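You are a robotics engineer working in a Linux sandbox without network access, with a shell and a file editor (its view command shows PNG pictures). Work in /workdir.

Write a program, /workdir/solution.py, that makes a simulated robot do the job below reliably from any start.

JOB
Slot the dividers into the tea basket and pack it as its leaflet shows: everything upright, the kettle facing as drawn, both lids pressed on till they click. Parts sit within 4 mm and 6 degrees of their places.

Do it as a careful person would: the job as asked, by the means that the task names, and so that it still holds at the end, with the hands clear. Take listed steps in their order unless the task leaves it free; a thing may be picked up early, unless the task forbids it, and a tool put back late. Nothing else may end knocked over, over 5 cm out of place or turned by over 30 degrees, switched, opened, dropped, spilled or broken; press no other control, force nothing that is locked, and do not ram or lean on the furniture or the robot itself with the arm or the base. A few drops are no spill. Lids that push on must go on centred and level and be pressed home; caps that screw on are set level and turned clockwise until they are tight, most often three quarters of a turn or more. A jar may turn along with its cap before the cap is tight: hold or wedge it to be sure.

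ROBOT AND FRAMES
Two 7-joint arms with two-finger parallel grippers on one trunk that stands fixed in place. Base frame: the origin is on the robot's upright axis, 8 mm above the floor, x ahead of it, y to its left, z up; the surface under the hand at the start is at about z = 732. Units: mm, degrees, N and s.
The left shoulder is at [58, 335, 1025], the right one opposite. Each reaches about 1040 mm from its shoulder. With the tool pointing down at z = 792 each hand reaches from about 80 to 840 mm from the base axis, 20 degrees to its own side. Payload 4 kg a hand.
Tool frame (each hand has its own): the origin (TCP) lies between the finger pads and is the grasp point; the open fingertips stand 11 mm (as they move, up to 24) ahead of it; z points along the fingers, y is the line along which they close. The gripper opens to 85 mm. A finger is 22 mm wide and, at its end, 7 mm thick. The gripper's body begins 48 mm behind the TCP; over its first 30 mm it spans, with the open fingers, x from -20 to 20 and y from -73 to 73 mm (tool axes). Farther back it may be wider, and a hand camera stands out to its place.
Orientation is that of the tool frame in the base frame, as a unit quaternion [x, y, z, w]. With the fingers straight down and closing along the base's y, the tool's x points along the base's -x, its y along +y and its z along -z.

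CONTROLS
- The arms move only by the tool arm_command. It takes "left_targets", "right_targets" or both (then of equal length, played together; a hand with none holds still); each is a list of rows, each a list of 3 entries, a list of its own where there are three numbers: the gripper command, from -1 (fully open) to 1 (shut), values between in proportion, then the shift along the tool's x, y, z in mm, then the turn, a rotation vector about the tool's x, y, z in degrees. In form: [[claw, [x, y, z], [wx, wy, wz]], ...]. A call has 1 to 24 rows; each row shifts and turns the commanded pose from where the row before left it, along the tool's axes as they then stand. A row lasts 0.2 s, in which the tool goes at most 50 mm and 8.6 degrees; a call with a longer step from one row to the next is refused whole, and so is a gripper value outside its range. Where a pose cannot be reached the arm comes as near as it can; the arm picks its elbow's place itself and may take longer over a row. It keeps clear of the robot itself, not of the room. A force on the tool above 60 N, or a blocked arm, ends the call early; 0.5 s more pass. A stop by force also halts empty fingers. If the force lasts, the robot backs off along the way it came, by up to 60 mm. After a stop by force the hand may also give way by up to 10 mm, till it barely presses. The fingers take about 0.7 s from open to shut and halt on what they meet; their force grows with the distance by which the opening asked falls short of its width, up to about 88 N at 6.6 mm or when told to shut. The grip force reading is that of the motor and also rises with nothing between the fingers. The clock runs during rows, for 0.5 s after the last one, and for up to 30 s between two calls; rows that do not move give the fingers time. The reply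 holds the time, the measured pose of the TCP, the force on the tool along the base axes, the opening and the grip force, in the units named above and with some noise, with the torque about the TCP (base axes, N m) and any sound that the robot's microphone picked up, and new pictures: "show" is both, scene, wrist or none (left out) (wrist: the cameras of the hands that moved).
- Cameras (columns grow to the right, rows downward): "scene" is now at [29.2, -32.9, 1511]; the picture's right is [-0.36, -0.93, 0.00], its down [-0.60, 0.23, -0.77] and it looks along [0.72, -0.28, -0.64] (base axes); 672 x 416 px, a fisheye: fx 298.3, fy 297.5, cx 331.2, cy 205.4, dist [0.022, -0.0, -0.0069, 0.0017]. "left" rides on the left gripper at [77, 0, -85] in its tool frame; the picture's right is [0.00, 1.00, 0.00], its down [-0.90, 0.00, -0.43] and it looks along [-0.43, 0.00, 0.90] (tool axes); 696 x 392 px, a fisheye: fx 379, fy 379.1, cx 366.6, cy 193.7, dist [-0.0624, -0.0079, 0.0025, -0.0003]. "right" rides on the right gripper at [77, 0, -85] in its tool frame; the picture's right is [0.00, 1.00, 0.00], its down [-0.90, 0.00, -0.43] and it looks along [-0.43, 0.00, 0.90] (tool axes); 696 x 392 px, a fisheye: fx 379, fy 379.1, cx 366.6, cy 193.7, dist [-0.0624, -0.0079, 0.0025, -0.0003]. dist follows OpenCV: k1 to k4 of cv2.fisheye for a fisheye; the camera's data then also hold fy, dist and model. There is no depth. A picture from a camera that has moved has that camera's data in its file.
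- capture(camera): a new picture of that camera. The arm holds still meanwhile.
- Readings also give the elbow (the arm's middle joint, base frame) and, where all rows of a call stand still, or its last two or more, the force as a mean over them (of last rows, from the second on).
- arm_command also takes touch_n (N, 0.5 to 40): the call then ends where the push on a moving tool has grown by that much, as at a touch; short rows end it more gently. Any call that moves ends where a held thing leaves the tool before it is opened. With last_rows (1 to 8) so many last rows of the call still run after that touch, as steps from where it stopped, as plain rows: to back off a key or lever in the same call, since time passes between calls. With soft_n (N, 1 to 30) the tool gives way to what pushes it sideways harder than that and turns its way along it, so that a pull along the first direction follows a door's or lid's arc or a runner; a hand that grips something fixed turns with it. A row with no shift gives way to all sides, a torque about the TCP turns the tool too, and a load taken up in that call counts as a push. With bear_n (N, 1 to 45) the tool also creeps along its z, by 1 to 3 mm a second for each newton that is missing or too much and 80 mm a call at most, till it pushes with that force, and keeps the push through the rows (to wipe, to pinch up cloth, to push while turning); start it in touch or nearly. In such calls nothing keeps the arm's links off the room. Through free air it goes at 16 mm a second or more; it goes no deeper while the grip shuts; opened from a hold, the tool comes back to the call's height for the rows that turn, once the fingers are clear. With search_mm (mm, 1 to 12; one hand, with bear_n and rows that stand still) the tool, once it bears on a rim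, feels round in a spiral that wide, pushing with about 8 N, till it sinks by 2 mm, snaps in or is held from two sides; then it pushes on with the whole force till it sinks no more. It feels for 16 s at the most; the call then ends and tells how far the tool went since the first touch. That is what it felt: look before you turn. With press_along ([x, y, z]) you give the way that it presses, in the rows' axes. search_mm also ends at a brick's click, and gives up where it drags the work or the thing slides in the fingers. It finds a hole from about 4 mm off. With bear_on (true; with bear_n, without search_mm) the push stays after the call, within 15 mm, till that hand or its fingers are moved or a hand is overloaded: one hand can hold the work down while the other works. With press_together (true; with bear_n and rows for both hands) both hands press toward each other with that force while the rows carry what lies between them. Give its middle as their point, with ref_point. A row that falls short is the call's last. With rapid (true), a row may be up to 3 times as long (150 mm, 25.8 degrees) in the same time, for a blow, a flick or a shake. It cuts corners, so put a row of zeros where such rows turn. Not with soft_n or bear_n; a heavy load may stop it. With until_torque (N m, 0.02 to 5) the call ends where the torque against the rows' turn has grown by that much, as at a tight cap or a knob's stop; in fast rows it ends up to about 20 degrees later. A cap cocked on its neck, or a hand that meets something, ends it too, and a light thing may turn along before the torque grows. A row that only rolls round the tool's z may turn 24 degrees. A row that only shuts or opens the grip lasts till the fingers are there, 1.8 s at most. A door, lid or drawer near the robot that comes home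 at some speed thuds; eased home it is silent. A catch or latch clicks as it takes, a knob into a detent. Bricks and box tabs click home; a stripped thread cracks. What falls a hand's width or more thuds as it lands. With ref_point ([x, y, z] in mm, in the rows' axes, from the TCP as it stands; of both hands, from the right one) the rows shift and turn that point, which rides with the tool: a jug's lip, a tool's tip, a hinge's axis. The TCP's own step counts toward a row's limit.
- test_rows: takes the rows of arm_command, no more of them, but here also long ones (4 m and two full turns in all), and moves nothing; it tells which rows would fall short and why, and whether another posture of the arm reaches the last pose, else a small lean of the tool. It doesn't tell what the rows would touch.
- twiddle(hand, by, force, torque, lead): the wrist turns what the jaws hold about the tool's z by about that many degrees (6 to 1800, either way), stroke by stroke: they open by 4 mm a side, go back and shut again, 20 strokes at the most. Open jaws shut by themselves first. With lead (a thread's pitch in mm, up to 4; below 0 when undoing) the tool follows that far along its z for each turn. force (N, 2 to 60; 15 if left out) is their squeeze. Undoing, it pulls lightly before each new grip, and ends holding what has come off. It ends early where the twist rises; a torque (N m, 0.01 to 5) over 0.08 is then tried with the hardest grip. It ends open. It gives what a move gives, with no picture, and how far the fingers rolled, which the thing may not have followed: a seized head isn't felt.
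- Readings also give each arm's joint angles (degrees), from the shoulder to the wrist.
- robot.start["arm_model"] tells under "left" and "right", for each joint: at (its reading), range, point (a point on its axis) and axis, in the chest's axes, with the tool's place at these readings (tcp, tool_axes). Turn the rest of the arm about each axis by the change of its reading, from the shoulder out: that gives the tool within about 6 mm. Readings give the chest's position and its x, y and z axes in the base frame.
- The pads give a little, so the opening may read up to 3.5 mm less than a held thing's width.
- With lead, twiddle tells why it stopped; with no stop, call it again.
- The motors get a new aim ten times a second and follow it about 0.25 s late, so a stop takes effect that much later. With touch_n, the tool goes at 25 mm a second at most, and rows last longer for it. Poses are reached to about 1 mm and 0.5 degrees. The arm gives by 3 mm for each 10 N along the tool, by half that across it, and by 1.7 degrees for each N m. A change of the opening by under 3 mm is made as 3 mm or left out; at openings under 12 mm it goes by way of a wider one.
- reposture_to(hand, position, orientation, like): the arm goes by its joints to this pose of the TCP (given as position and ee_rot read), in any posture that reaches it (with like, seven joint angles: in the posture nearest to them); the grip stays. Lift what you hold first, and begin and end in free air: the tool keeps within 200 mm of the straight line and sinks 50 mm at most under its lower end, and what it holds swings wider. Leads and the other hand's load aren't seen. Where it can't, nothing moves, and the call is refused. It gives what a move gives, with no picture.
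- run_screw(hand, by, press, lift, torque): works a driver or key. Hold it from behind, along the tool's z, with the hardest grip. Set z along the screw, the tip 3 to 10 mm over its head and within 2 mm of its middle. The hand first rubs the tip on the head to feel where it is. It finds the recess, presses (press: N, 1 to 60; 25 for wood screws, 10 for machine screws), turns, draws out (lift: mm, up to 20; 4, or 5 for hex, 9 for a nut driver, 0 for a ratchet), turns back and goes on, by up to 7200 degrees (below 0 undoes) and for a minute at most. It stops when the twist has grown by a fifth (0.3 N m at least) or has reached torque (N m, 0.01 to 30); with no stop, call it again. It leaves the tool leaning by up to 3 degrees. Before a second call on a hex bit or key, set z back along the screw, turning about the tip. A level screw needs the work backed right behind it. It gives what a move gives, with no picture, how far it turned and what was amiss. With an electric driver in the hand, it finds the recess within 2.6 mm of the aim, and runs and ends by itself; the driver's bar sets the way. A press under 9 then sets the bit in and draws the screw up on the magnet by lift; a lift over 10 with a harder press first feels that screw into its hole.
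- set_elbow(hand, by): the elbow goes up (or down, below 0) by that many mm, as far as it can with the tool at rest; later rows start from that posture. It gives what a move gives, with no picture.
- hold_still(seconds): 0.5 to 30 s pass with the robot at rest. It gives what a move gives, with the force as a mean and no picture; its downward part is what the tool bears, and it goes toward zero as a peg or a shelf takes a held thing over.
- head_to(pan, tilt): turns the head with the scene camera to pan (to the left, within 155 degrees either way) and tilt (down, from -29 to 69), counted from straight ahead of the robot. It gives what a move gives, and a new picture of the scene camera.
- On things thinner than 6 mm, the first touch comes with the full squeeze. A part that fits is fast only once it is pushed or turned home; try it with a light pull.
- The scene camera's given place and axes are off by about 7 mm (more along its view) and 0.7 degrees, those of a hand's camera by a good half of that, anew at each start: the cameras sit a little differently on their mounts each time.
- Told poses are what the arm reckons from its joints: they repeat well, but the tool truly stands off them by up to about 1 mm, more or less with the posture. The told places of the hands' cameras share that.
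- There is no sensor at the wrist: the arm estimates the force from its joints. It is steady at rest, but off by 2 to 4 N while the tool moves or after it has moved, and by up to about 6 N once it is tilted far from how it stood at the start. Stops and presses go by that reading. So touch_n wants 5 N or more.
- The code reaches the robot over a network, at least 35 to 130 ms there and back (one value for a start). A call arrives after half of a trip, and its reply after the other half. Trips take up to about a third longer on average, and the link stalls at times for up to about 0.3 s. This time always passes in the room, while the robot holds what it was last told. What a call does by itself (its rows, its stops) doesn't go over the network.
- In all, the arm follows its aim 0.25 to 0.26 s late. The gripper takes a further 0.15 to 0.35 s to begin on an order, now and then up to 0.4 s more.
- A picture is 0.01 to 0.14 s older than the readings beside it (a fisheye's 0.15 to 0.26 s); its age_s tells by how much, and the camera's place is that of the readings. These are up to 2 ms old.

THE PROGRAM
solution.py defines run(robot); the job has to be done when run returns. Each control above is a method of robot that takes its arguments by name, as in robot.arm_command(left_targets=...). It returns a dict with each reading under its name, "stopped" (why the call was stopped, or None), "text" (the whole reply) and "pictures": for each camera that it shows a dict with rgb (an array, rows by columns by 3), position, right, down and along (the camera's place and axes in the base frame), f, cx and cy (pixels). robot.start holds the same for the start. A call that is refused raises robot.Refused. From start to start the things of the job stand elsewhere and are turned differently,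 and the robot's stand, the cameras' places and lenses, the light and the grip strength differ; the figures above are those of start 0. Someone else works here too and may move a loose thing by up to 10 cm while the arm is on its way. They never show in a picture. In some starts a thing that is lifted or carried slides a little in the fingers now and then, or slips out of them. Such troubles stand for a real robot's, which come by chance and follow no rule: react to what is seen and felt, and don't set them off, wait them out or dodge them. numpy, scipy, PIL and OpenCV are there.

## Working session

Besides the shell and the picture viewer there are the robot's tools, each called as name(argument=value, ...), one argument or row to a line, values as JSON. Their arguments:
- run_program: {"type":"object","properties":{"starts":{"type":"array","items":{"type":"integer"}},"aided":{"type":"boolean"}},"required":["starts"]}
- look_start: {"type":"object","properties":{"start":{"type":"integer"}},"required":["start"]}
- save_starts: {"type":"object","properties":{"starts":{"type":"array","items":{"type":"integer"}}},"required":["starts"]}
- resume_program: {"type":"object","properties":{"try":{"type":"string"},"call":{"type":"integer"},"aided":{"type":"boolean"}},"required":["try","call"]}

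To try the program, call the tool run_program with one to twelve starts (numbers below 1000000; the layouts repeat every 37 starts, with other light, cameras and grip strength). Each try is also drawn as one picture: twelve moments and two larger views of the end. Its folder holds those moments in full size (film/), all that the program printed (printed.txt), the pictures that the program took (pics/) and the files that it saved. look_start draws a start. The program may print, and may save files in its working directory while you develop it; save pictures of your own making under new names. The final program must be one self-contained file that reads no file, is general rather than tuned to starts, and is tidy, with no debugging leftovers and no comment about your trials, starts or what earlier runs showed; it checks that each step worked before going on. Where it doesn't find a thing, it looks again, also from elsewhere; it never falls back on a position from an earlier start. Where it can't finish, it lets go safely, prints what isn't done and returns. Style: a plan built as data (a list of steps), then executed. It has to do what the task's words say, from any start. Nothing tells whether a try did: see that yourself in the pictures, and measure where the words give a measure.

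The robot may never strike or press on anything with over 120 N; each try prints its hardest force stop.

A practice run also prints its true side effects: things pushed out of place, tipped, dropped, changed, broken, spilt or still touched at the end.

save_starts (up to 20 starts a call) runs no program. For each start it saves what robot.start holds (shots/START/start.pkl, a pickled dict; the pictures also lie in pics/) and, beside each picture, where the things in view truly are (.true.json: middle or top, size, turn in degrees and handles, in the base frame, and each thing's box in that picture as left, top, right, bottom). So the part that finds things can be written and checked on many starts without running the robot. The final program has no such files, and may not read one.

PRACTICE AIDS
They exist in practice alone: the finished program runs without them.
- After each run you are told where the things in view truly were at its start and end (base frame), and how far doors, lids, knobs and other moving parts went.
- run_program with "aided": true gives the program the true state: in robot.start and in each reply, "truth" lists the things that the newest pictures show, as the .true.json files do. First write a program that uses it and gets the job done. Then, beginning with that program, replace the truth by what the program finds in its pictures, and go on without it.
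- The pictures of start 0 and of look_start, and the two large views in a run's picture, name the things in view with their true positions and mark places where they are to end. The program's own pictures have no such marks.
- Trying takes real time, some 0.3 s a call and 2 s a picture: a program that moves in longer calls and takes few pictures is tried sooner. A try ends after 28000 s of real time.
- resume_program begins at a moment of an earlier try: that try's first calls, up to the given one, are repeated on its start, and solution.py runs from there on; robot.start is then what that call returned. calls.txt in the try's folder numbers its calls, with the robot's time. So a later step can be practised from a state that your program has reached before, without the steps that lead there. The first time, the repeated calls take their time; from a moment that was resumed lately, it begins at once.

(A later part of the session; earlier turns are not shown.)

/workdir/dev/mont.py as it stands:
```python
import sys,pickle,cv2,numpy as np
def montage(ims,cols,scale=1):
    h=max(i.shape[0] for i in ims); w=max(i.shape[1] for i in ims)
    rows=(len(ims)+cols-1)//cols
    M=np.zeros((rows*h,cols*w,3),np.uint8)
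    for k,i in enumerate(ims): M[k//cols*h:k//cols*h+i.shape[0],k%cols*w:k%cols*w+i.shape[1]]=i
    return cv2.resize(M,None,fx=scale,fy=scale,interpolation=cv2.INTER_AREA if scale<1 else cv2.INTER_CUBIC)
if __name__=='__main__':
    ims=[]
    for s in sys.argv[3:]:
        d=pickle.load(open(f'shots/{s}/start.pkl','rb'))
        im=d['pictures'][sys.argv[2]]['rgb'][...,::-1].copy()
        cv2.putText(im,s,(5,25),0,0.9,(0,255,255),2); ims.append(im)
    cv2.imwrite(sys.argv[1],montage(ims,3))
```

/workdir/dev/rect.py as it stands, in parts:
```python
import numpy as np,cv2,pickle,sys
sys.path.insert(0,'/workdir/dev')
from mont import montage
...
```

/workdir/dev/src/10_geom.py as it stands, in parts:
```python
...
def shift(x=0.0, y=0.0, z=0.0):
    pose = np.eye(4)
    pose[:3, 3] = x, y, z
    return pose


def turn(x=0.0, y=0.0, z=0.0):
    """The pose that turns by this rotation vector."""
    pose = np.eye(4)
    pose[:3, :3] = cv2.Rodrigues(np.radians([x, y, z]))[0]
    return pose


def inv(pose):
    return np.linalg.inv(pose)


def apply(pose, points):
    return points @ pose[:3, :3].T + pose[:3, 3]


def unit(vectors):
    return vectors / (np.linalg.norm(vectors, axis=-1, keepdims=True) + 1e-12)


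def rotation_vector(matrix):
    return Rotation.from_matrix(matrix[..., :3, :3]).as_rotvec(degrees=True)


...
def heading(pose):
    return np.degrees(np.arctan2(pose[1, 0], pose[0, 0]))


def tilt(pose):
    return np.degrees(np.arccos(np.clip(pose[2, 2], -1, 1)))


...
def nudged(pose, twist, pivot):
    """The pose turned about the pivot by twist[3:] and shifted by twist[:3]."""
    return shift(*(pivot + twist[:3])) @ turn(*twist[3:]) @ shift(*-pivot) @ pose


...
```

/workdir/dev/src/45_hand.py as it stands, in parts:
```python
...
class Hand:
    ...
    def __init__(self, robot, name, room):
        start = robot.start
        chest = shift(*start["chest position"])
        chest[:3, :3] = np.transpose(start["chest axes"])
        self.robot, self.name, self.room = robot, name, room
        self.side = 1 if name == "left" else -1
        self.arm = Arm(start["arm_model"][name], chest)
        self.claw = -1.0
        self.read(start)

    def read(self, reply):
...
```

View /workdir/v/a.png

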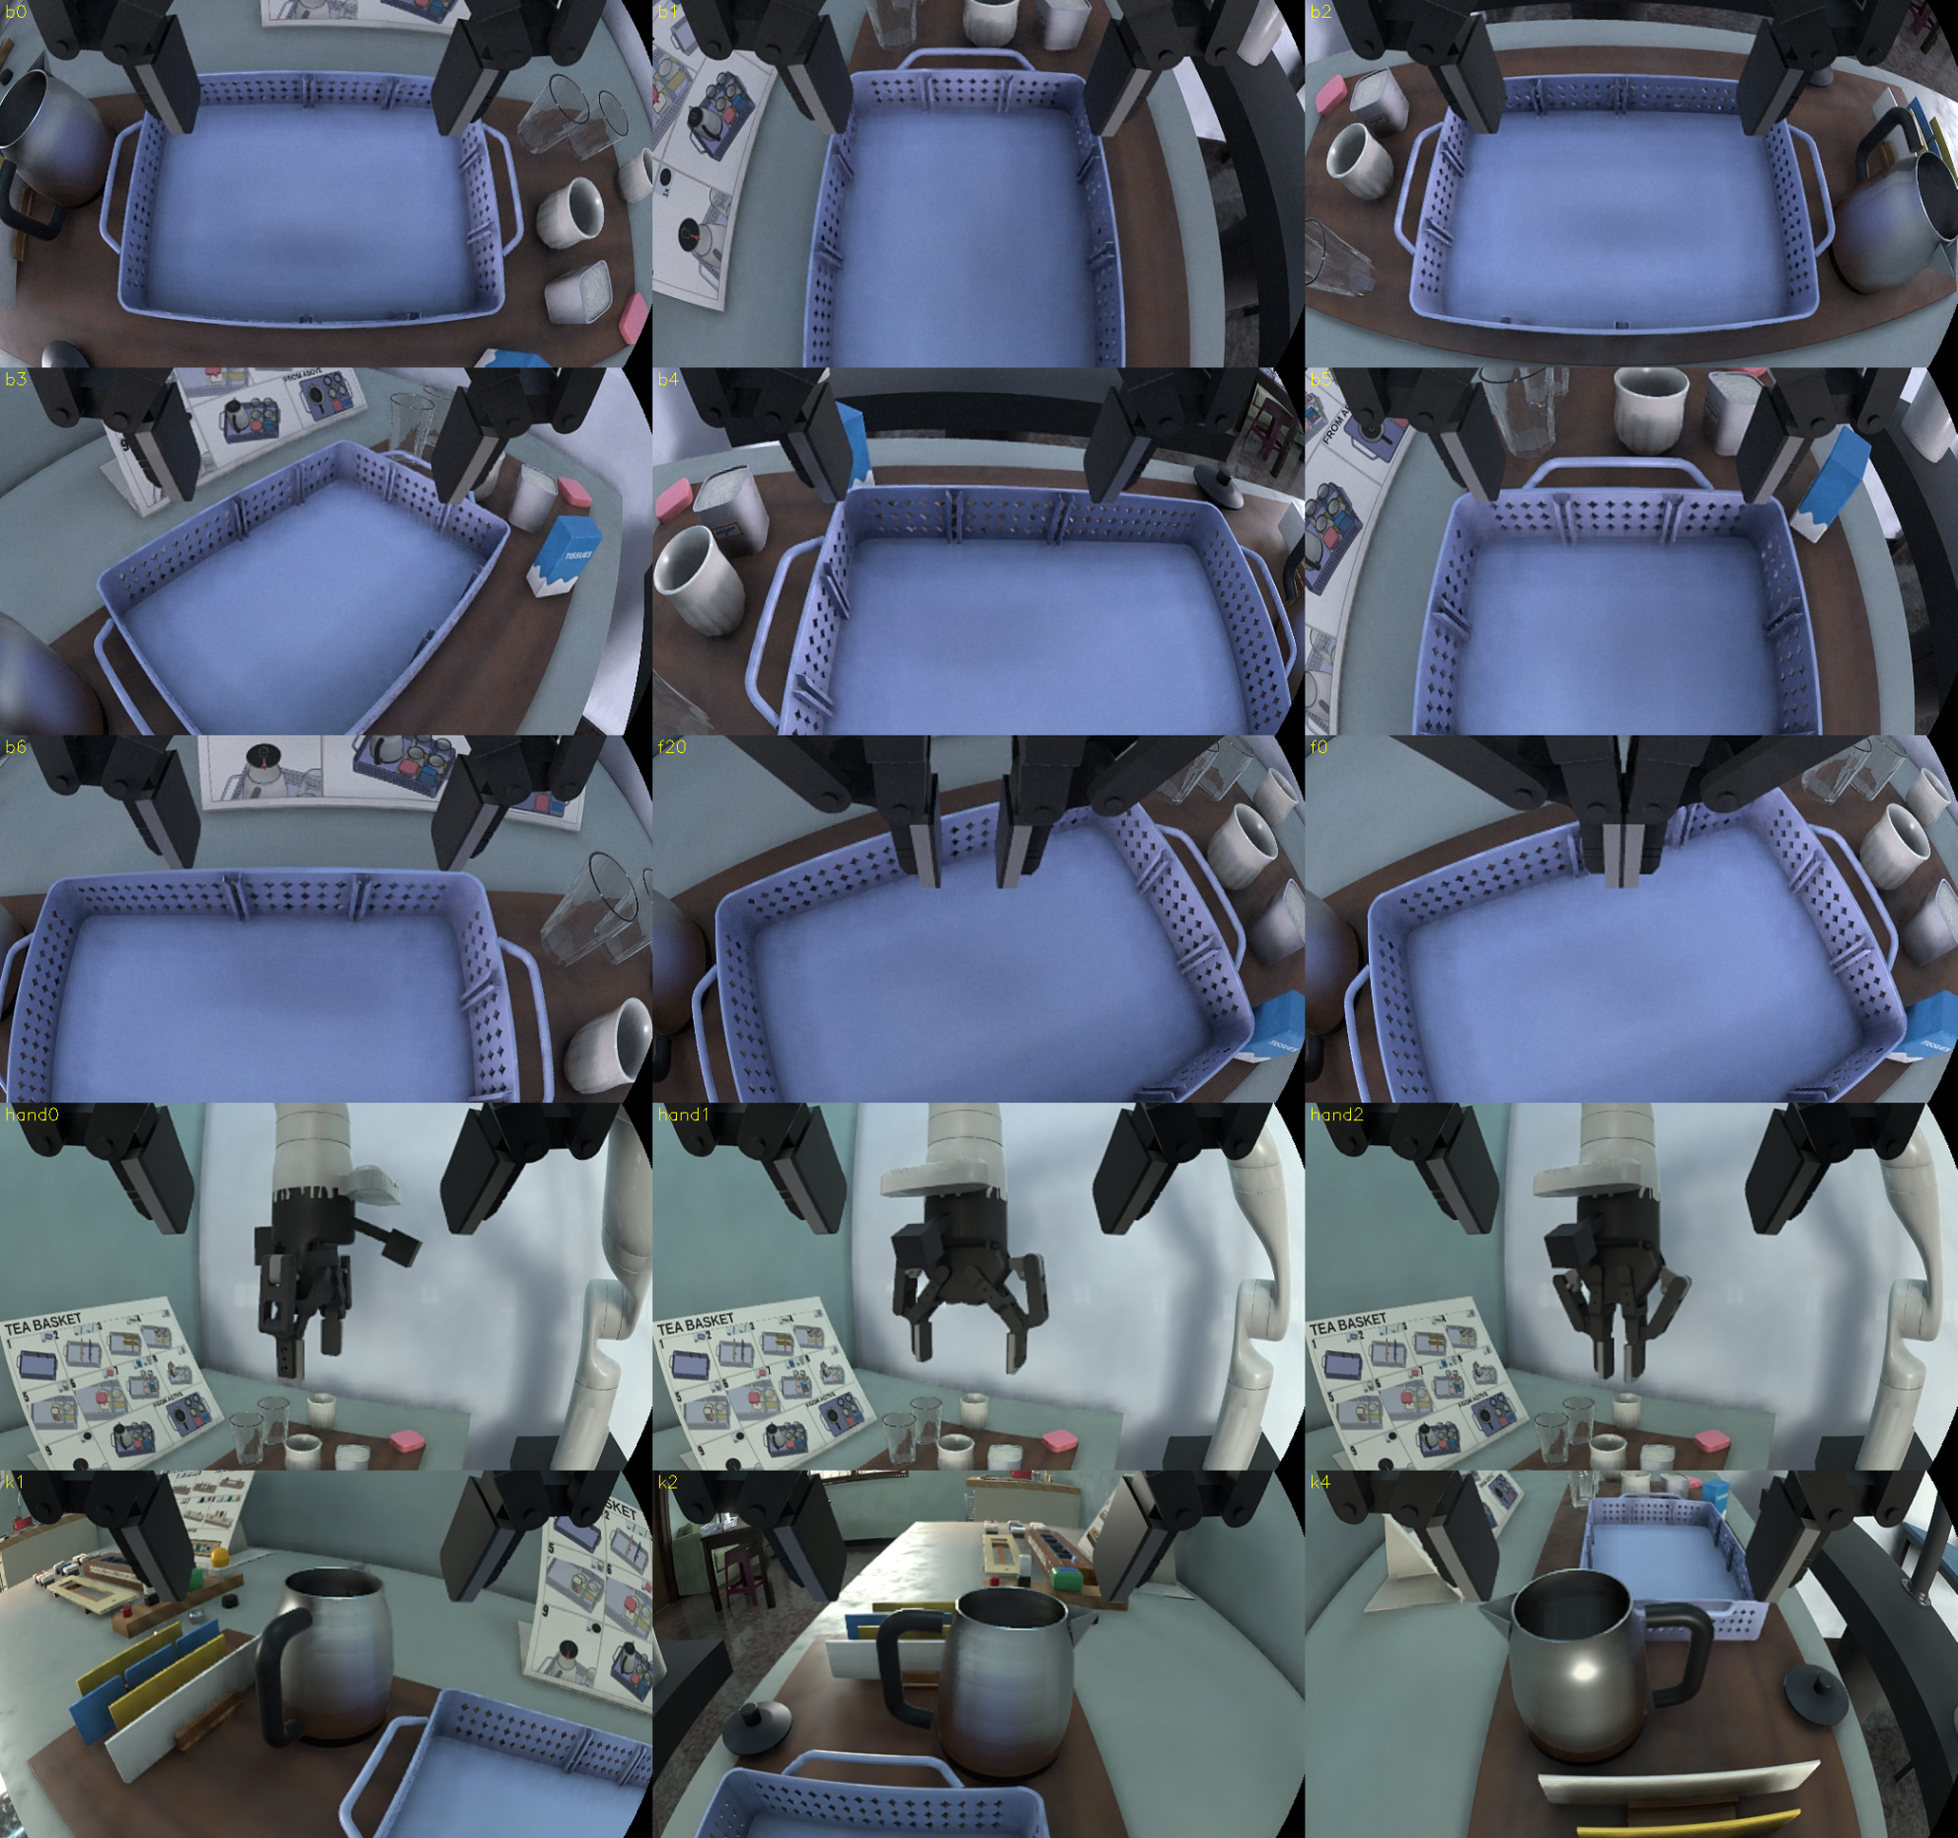

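```bash
cd /workdir
cat > dev/src/20_shape.py <<'E'
# ---------------------------------------------------------------- shapes

def circle(radius, z, count=48):
    angle = np.linspace(0, 2 * np.pi, count, endpoint=False)
    return np.stack([radius * np.cos(angle), radius * np.sin(angle), np.full(count, z)], 1)


def rounded(half_x, half_y, radius, z, count=6):
    """A rectangle with round corners."""
    corners = []
    for quarter, (sx, sy) in enumerate([(1, 1), (-1, 1), (-1, -1), (1, -1)]):
        angle = (quarter + np.linspace(0, 1, count)) * np.pi / 2
        corners.append(np.stack([sx * (half_x - radius) + radius * np.cos(angle),
                                 sy * (half_y - radius) + radius * np.sin(angle), np.full(count, z)], 1))
    return np.vstack(corners)


def lathe(profile, count=48):
    return np.array([circle(radius, z, count) for radius, z in profile])


def box(xs, ys, zs):
    (x0, x1), (y0, y1) = sorted(xs), sorted(ys)
    return np.array([[[x0, y0, z], [x1, y0, z], [x1, y1, z], [x0, y1, z]] for z in sorted(zs)], float)


def plate(polygon, thickness):
    """A slab in the x-z plane from an anticlockwise outline."""
    return np.array([[[x, y, z] for x, z in polygon] for y in (thickness / 2, -thickness / 2)], float)


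def tube(path, radius, normal, count=16):
    """A round bar along a path that lies in the plane with this normal."""
    path = np.array(path, float)
    ways = unit(np.diff(path, axis=0))
    ways = unit(np.vstack([ways[:1], ways]) + np.vstack([ways, ways[-1:]]))
    x, y, _ = circle(radius, 0, count).T
    return np.array([p + np.outer(x, normal) + np.outer(y, np.cross(way, normal)) for p, way in zip(path, ways)])


def planes_around(rings):
    """Rows (normal, offset) of a convex solid that encloses the points."""
    points = rings.reshape(-1, 3)
    normals = ConvexHull(points).equations[:, :3]
    normals = normals[np.unique(np.round(normals * 3.6) + 0.0, axis=0, return_index=True)[1]]
    normals = np.vstack([normals, np.eye(3), -np.eye(3)])
    return np.column_stack([normals, -(points @ normals.T).max(0)])


def convex_edges(rings, spacing):
    """Samples on the convex edges of a skin over rings: point, way, two face normals, length."""
    onward = np.roll(rings, -1, 1)
    faces = unit(np.cross(onward[1:] - rings[:-1], rings[1:] - onward[:-1]))
    ends = unit(np.cross(rings[[0, -1]], onward[[0, -1]]).sum(1)) * [[-1], [1]]
    capped = np.concatenate([np.broadcast_to(ends[0], faces[:1].shape), faces,
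                             np.broadcast_to(ends[1], faces[:1].shape)])
    pairs = [(rings, rings[:-1]), (onward, rings[1:]),
             (capped[1:], np.roll(faces, 1, 1)), (capped[:-1], faces)]
    start, end, left, right = (np.vstack([a.reshape(-1, 3), b.reshape(-1, 3)]) for a, b in pairs)
    keep = np.sum(np.cross(left, right) * (end - start), 1) > 1e-6
    start, end, left, right = start[keep], end[keep], left[keep], right[keep]
    length = np.linalg.norm(end - start, axis=1)
    count = np.ceil(length / spacing).astype(int)
    edge = np.repeat(np.arange(len(count)), count)
    share = (np.concatenate([np.arange(n) for n in count]) + 0.5) / count[edge]
    return np.column_stack([start[edge] + share[:, None] * (end - start)[edge], unit(end - start)[edge],
                            left[edge], right[edge], (length / count)[edge]])


class Shape:
    """Edges that show in pictures, and convex solids that hide things and must not be hit."""

    def __init__(self, skins, solids=None, clear=False, spacing=4.0):
        edges = np.vstack([convex_edges(skin, spacing) for skin in skins])
        self.points, self.ways, self.left, self.right = np.split(edges[:, :12], 4, 1)
        self.lengths = edges[:, 12]
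        self.sharp = np.sum(self.left * self.right, 1) < 0.7
        self.clear = clear
        solids = skins if solids is None else solids
        self.hulls = [planes_around(solid) for solid in solids]
        self.corners = np.vstack([solid.reshape(-1, 3) for solid in solids])
        self.middle = (self.corners.min(0) + self.corners.max(0)) / 2
        self.radius = np.linalg.norm(self.corners - self.middle, axis=1).max()

    def showing(self, eye):
        """Indices of the edge samples that show from a point in the shape's own frame."""
        sight = eye - self.points
        left, right = np.sum(sight * self.left, 1) > 0, np.sum(sight * self.right, 1) > 0
        index = np.flatnonzero((left != right) | self.sharp & (left | self.clear))
        return index if self.clear else index[~self.hides(self.points[index], eye, -0.7)]

    def hides(self, points, eye, grow):
        hidden = np.zeros(len(points), bool)
        for planes in self.hulls:
            at_point = points @ planes[:, :3].T + planes[:, 3] - grow
            at_eye = planes[:, :3] @ eye + planes[:, 3] - grow
            crossing = at_point / (at_point - at_eye + 1e-12)
            enter = np.where(at_point > 0, crossing, 0).max(1)
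            leave = np.where(at_eye > 0, crossing, 1).min(1)
            hidden |= (enter < leave) & ~((at_point > 0) & (at_eye > 0)).any(1)
        return hidden

    def distance(self, points):
        """A lower bound of each point's distance from the solids; below zero inside."""
        return np.min([(points @ planes[:, :3].T + planes[:, 3]).max(1) for planes in self.hulls], 0)


Body = namedtuple("Body", "shape pose")


def middle(body):
    return apply(body.pose, body.shape.middle)


E
cat > dev/src/30_vision.py <<'E'
# ---------------------------------------------------------------- pictures

class View:
    """A fisheye picture with its camera; mount is that camera's error, as far as it is known."""

    def __init__(self, picture, mount, screens=()):
        self.told = shift(*picture["position"])
        axes = np.column_stack([picture["right"], picture["down"], picture["along"]])
        self.told[:3, :3] = Rotation.from_matrix(axes).as_matrix()
        self.mount, self.screens = mount, list(screens)
        self.focal = np.array([picture["f"], picture["fy"]])
        self.centre = np.array([picture["cx"], picture["cy"]])
        self.lens = np.r_[picture["dist"][::-1], 1]
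        self.rgb = cv2.GaussianBlur(picture["rgb"].astype(np.float32), (0, 0), 0.8)
        self.slopes = [cv2.Scharr(self.rgb, cv2.CV_32F, dx, 1 - dx) / 32 for dx in (1, 0)]
        self.grain = max(np.median(np.linalg.norm(self.slopes[0], axis=2)), 0.5)

    @property
    def pose(self):
        return self.told @ self.mount

    def project(self, points):
        local = apply(inv(self.pose), points)
        radius = np.hypot(local[..., 0], local[..., 1]) + 1e-9
        angle = np.minimum(np.arctan2(radius, local[..., 2]), 1.5)
        scale = angle * np.polyval(self.lens, angle ** 2) / radius
        return self.centre + self.focal * local[..., :2] * scale[..., None]

    def covers(self, pixels, border=3):
        size = np.array(self.rgb.shape[1::-1])
        inside = ((pixels > border) & (pixels < size - 1 - border)).all(-1)
        return inside & (np.linalg.norm((pixels - self.centre) / self.focal, axis=-1) < 0.93)

    def sees(self, points, others=()):
        """Which points lie in the picture with nothing known in front of them."""
        seen = self.covers(self.project(points))
        eye = self.pose[:3, 3]
        for other in [*self.screens, *others]:
            back = inv(other.pose)
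            local, local_eye = apply(back, points), apply(back, eye)
            off_line = np.linalg.norm(np.cross(unit(local - local_eye), other.shape.middle - local_eye), axis=1)
            near = np.flatnonzero(seen & (off_line < other.shape.radius + 3))
            if len(near):
                seen[near] = ~other.shape.hides(local[near], local_eye, 1.5)
        return seen

    def edges_of(self, body, others=()):
        """The body's visible edge samples: points, pixels, normals, pixels per mm moved, weights."""
        shape = body.shape
        index = shape.showing(apply(inv(body.pose), self.pose[:3, 3]))
        index = index[self.sees(apply(body.pose, shape.points[index]), others)]
        points = apply(body.pose, shape.points[index])
        pixels = self.project(points)
        slope = np.stack([self.project(points + 0.1 * axis) - pixels for axis in np.eye(3)], 2) / 0.1
        way = (slope @ (shape.ways[index] @ body.pose[:3, :3].T)[..., None])[..., 0]
        normals = unit(way[:, ::-1] * [1, -1])
        weights = shape.lengths[index] * np.linalg.norm(way, axis=1) / 6
        return points, pixels, normals, (normals[:, None] @ slope)[:, 0], weights

    def peaks(self, pixels, normals, reach, count=5):
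        """Offsets and strengths of the picture's edges across each sample."""
        steps = np.arange(-np.ceil(reach) - 1, np.ceil(reach) + 1.1, 0.75)
        line = pixels[:, None] + steps[:, None] * normals[:, None]
        dx, dy = (sample(slope, line) for slope in self.slopes)
        nx, ny = normals.T.astype(np.float32)[..., None, None]
        across = np.linalg.norm(nx * dx + ny * dy, axis=2)
        aligned = across ** 2 / (np.sum(dx ** 2 + dy ** 2, 2) + 1e-6)
        before, here, after = across[:, :-2], across[:, 1:-1], across[:, 2:]
        strength = np.clip((here - 1.5 * self.grain) / (here + 2.5 * self.grain), 0, 1) * aligned[:, 1:-1] ** 4
        strength *= (here > before) & (here >= after) & self.covers(line[:, 1:-1], 2)
        offset = steps[1:-1] + 0.375 * np.clip((after - before) / (2 * here - before - after + 1e-6), -1, 1)
        best = np.argsort(-strength + 1e-3 * np.abs(offset), 1)[:, :count]
        return np.take_along_axis(offset, best, 1), np.take_along_axis(strength, best, 1)


def sample(image, pixels):
    return cv2.remap(image, pixels.astype(np.float32), None, cv2.INTER_LINEAR)


# ---------------------------------------------------------------- fitting

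Clues = namedtuple("Clues", "jacobian offsets strengths weights scales")


def gather(body, view, reach, others=()):
    """Edges near a body's outline, and how the outline moves with the body and with the camera."""
    points, pixels, normals, gain, weights = view.edges_of(body, others)
    if len(points) < 3:
        return None
    scales = np.linalg.norm(gain, axis=1)
    offsets, strengths = view.peaks(pixels, normals, max(reach * np.median(scales), 3))
    axes, eye = view.pose[:3, :3], view.pose[:3, 3]
    jacobian = np.hstack([gain, np.radians(np.cross(points - middle(body), gain)),
                          -gain @ axes, -np.radians(np.cross(points - eye, gain)) @ axes])
    return Clues(jacobian, offsets, strengths, weights, scales)


def joined(clues):
    clues = [c for c in clues if c is not None]
    return Clues(*(np.concatenate(column) for column in zip(*clues))) if clues else None


def agreement(clues, changes, blur):
    """For each change of the unknowns: how well each sample meets an edge, and how far off that is."""
    width = np.hypot(blur * clues.scales, 0.8).astype(np.float32)
    misses = clues.offsets.astype(np.float32) - (changes @ clues.jacobian.T).astype(np.float32)[..., None]
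    merits = clues.strengths.astype(np.float32) * np.exp(-0.5 * (misses / width[:, None]) ** 2)
    best = merits.argmax(2)[..., None]
    return np.take_along_axis(merits, best, 2)[..., 0], np.take_along_axis(misses, best, 2)[..., 0], width


def solve(clues, spread, reach, tries=1, known=None):
    """The change of the unknowns that lays the outlines on edges.

    spread is each unknown's likely size, and known the change that it has had already.
    """
    known = np.zeros(len(spread)) if known is None else known
    changes = np.random.default_rng(0).normal(size=(tries, len(spread))) * spread * 0.7
    changes[0] = 0
    for blur in np.geomspace(reach / 3, min(reach / 3, 0.15), 5):
        for _ in range(2):
            merits, misses, width = agreement(clues, changes, blur)
            pull = (merits * clues.weights / width ** 2)[:, None] * clues.jacobian.T
            gram = pull @ clues.jacobian + np.diag(spread ** -2.0)
            push = pull @ misses[..., None] - ((changes + known) / spread ** 2)[..., None]
            changes = changes + np.linalg.solve(gram, push)[..., 0]
        merit = agreement(clues, changes, blur)[0] @ clues.weights - 0.5 * np.sum(((changes + known) / spread) ** 2, 1)
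        changes = changes[np.argsort(-merit)[:max(len(changes) // 2, 1)]]
    return changes[0]


def fit(body, views, spread, others=(), axes=None, reaches=(8, 3, 1.5), tries=24):
    """Fit a body to pictures; returns it and the share of its outline that lies on edges.

    spread holds the likely shifts and turns along and about the axes (those of the base if left out).
    """
    free = np.flatnonzero(spread)
    basis = np.kron(np.eye(2), np.eye(3) if axes is None else axes[:3, :3])[:, free]
    spread, known = np.array(spread, float)[free], np.zeros(len(free))
    for reach in reaches:
        clues = joined(gather(body, view, reach, others) for view in views)
        if clues is None:
            return body, 0.0
        clues = clues._replace(jacobian=clues.jacobian[:, :6] @ basis)
        change = solve(clues, spread, reach, tries if reach > 2 else 1, known)
        known, tries = known + change, max(tries // 4, 1)
        body = Body(body.shape, nudged(body.pose, basis @ change, middle(body)))
    return body, agreement(clues, change[None], 0.3)[0][0] @ clues.weights / (clues.weights.sum() + 3)


E
cat > dev/dbg.py <<'E'
import pickle,time,glob,sys,os,json
def load_src(*pre):
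    return ''.join(open(f).read() for f in sorted(glob.glob('/workdir/dev/src/*.py')) if not pre or os.path.basename(f)[:2] in pre)
sys.path.insert(0,'/workdir/dev')
from mont import montage
import numpy as np,cv2
np.set_printoptions(linewidth=200,suppress=True,precision=2)
def overlay(view,bodies,scale=2,others=(),crop=True,size=None,rot=True,gain=1.0):
    im=view.raw[...,::-1].copy() if hasattr(view,'raw') else view.rgb[...,::-1].astype(np.uint8)
    P=[view.edges_of(b,[o for o in others if o is not b])[1] for b in bodies]
    A=np.vstack(P)
    if crop and len(A):
        c=(A.min(0)+A.max(0))/2; r=(A.max(0)-A.min(0)).max()/2+12
        size=size or 400; scale=size/(2*r); o=c-r; W=H=size
    else: o=np.zeros(2); W,H=int(im.shape[1]*scale),int(im.shape[0]*scale)
    M=np.array([[scale,0,-o[0]*scale],[0,scale,-o[1]*scale]])
    out=cv2.convertScaleAbs(cv2.warpAffine(im,M,(W,H),flags=cv2.INTER_CUBIC),alpha=gain)
    for k,p in enumerate(P):
        for u in (p-o)*scale: cv2.circle(out,(int(u[0]*8),int(u[1]*8)),7,[(0,0,255),(0,255,0),(0,255,255),(255,0,255)][k%4],-1,cv2.LINE_AA,3)
    return out[::-1,::-1].copy() if rot else out
E
cat > dev/t_rect.py <<'E'
from dbg import *
exec(load_src('00','10','20','30'))
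L={e[0]:e for e in pickle.load(open('/workdir/runs/008_start7/log.pkl','rb'))}
def rect(n,T,us,vs):
    v=View(L[n][2],np.eye(4)); X=apply(T,np.stack([*np.meshgrid(us,vs),np.zeros((len(vs),len(us)))],-1))
    return cv2.remap(L[n][2]['rgb'][...,::-1].copy(),v.project(X).astype(np.float32),None,cv2.INTER_CUBIC)
a=rect('b0',shift(550,13,806.5)@turn(z=-90),np.arange(-180,180,.2),np.arange(115,-115,-.2))
cv2.imwrite('/workdir/v/a.png',a)
E
cd dev; python3 t_rect.py
```

```text
(no output)
```

View /workdir/v/a.png

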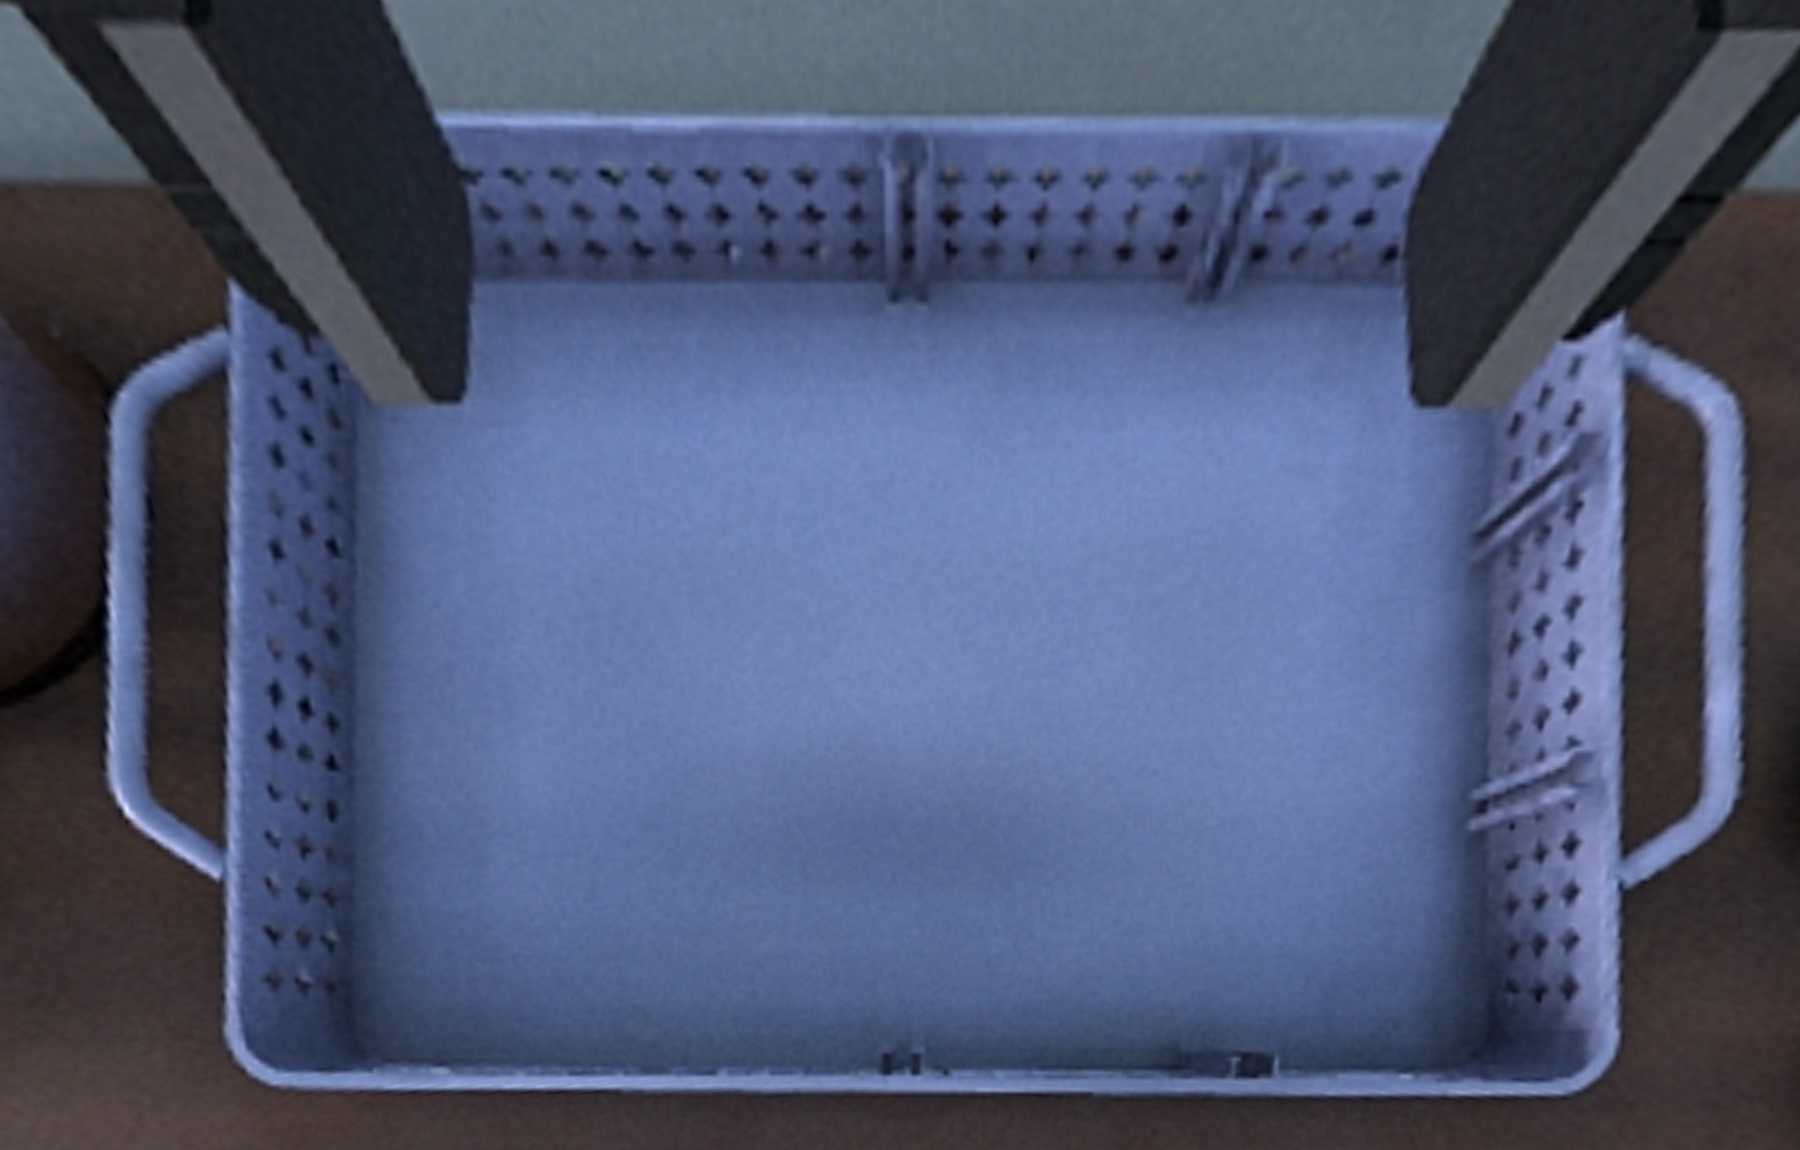

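```bash
cd /workdir/dev; cat > joint.py <<'E'
# dev: joint fit of shapes (params), poses and camera mounts
from dbg import *
exec(load_src('00','10','20','30'))
def tipz(g): return np.sqrt(57.5**2-(g/2-5.7)**2)-33
def gripper(g):
    t=tipz(g); h=g/2; s=[]
    for k in (1,-1):
        s+= [np.concatenate([box((-11,11),(k*h,k*(h+15)),(t-38,t-20)),box((-11,11),(k*h,k*(h+7)),(t-1,t))[1:]]), box((-19,19),(k*(h+2),k*(h+33)),(t-75,t-36))]
    s.append(box((-20,20),(-50,50),(-100,-48)))
    return Shape(s,spacing=50)
def mkview(e,M):
    v=View(e[2],M[e[1]],[Body(gripper(e[4]),e[3])]); v.raw=e[2]['rgb']; v.hand=e[1]; v.tool=e[3]; v.gap=e[4]; v.name=e[0]; return v
class Item:
    def __init__(s,make,params,pose,views,spread,pspread,others=(),inhand=False):
        s.make,s.params,s.pose,s.views,s.spread,s.pspread,s.others=make,params,pose,views,np.array(spread,float),pspread,others
    def body(s): return Body(s.make(**s.params),s.pose)
def joint(items,M,camspread,reaches=(6,4,2,1.5,1.5),verbose=True):
    cols=[];pcol={}
    for it in items:
        it.c0=len(cols); cols+=list(np.maximum(it.spread,1e-6))
        for k,sp in it.pspread.items():
            if (id(it.params),k) not in pcol: pcol[id(it.params),k]=len(cols); cols.append(sp)
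    cc={}
    for h in M: cc[h]=len(cols); cols+=list(np.maximum(camspread,1e-6))
    spread=np.array(cols); known=np.zeros(len(cols))
    for reach in reaches:
        C=[]
        for it in items:
            b=it.body(); D={}
            for k in it.pspread:
                for e in (1e-4,-1e-4):
                    s2=it.make(**{**it.params,k:it.params[k]+e})
                    if len(s2.points)==len(b.shape.points): D[k]=(s2.points-b.shape.points)@b.pose[:3,:3].T/e; break
            from scipy.spatial import cKDTree
            tree=cKDTree(apply(b.pose,b.shape.points))
            for v in it.views:
                c=gather(b,v,reach,it.others)
                if c is None: continue
                idx=tree.query(v.edges_of(b,it.others)[0])[1]
                J=np.zeros((len(c.weights),len(cols))); J[:,it.c0:it.c0+6]=c.jacobian[:,:6]; J[:,cc[v.hand]:cc[v.hand]+6]=c.jacobian[:,6:]
                for k in D: J[:,pcol[id(it.params),k]]=np.sum(c.jacobian[:,:3]*D[k][idx],1)
                C.append(c._replace(jacobian=J))
        C=joined(C); ch=solve(C,spread,reach,1,known); known+=ch
        done=set()
        for it in items:
            it.pose=nudged(it.pose,ch[it.c0:it.c0+6],middle(it.body()))
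            for k in it.pspread:
                if (id(it.params),k) not in done: it.params[k]+=ch[pcol[id(it.params),k]]; done.add((id(it.params),k))
        for h in M: M[h][:]=M[h]@shift(*ch[cc[h]:cc[h]+3])@turn(*ch[cc[h]+3:cc[h]+6])
    m,mi,w=agreement(C,ch[None],0.3)
    if verbose:
        print('score',m[0]@C.weights/C.weights.sum(),'rms px',np.sqrt(np.average(mi[0]**2,weights=m[0]*C.weights)))
        for it in items: print(it.pose[:3,3],'yaw %.2f tilt %.2f'%(heading(it.pose),tilt(it.pose)),{k:round(float(it.params[k]),2) for k in it.pspread})
        for h in M: print(h,M[h][:3,3],rotation_vector(M[h]))
def basket(hx=140,hy=100,r=12,H=56,w=2.5,bx=140,by=100,hz=50,ho=164.5,hy0=58,hy1=45,hr=3.5,hz0=48):
    wall=np.array([rounded(bx,by,r,0),rounded(hx,hy,r,H),rounded(hx-w,hy-w,r-w,H),rounded(bx-w,by-w,r-w,3)])
    hs=[tube([[s*hx,-hy0,hz0],[s*(ho-2),-hy1-1,hz],[s*ho,-hy1+5,hz],[s*ho,hy1-5,hz],[s*(ho-2),hy1+1,hz],[s*hx,hy0,hz0]],hr,[0,0,1]) for s in (1,-1)]
    sol=[box((s*(hx-w),s*hx),(-hy+4,hy-4),(0,H)) for s in (1,-1)]+[box((-hx+4,hx-4),(s*(hy-w),s*hy),(0,H)) for s in (1,-1)]+[box((-hx+4,hx-4),(-hy+4,hy-4),(0,3))]
    return Shape([wall]+hs,sol)
def pads(g,t0=0,hw=11,th=6.4,dy=0,L=37.5,xo=0):
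    t=tipz(g)+t0
    return Shape([box((-hw+xo,hw+xo),(k*(g/2+dy),k*(g/2+dy+th)),(t-L,t)) for k in (1,-1)],spacing=2)
E
cat > t_cal.py <<'E'
from joint import *
L={e[0]:e for e in pickle.load(open('/workdir/runs/008_start7/log.pkl','rb'))}
M={'right':np.eye(4),'left':np.eye(4)}
V={n:mkview(e,M) for n,e in L.items() if n!='rightpose'}
P=dict(hx=140,hy=100,r=12,H=56,w=2.5,bx=140,by=100,hz=50,ho=164.5,hy0=58,hy1=45,hr=3.5,hz0=48)
A=Item(basket,P,shift(550,13,750.4)@turn(z=-90),[V[n] for n in ('b0','b1','b2','b3')],[3,3,3,0,0,1],{})
B=Item(basket,P,shift(503,20,750.4)@turn(z=-90),[V[n] for n in ('b4','b5','b6','f85','f0','k4','k2','k1','k0')],[3,3,3,0,0,1],{})
joint([A,B],M,[4,4,4,.5,.5,.5],(10,8,5,3))
A.pspread=B.pspread={k:2 for k in P if k!='H'}
joint([A,B],M,[4,4,4,.5,.5,.5])
pickle.dump((M,P,A.pose,B.pose),open('cal7.pkl','wb'))
cv2.imwrite('../v/a.png',montage([overlay(V[n],[it.body()],1.4,crop=False) for n,it in (('b0',A),('b3',A),('b5',B),('k4',B))],2))
E
python3 t_cal.py
```

```text
score 0.3595269976655367 rms px 0.6405057967775308
[548.59  12.39 747.16] yaw -88.64 tilt 0.00 {}
[505.45  15.76 750.75] yaw -89.20 tilt 0.00 {}
right [-0.55  4.53  0.78] [ 0.62  0.76 -1.64]
left [-5.66  3.09 -4.83] [-0.55  1.29  0.17]
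score 0.3710398285117858 rms px 0.5968488465284568
[548.1   12.47 746.6 ] yaw -88.31 tilt 0.00 {'hx': 140.0, 'hy': 100.0, 'r': 13.22, 'w': 2.58, 'bx': 140.0, 'by': 100.0, 'hz': 51.78, 'ho': 163.48, 'hy0': 57.76, 'hy1': 43.19, 'hr': 3.05, 'hz0': 50.2}
[504.44  16.02 749.05] yaw -89.03 tilt 0.00 {'hx': 140.0, 'hy': 100.0, 'r': 13.22, 'w': 2.58, 'bx': 140.0, 'by': 100.0, 'hz': 51.78, 'ho': 163.48, 'hy0': 57.76, 'hy1': 43.19, 'hr': 3.05, 'hz0': 50.2}
right [-1.87  2.5   0.96] [ 0.3   0.99 -1.88]
left [-6.94  2.83 -4.15] [-0.33  1.65  0.24]
```

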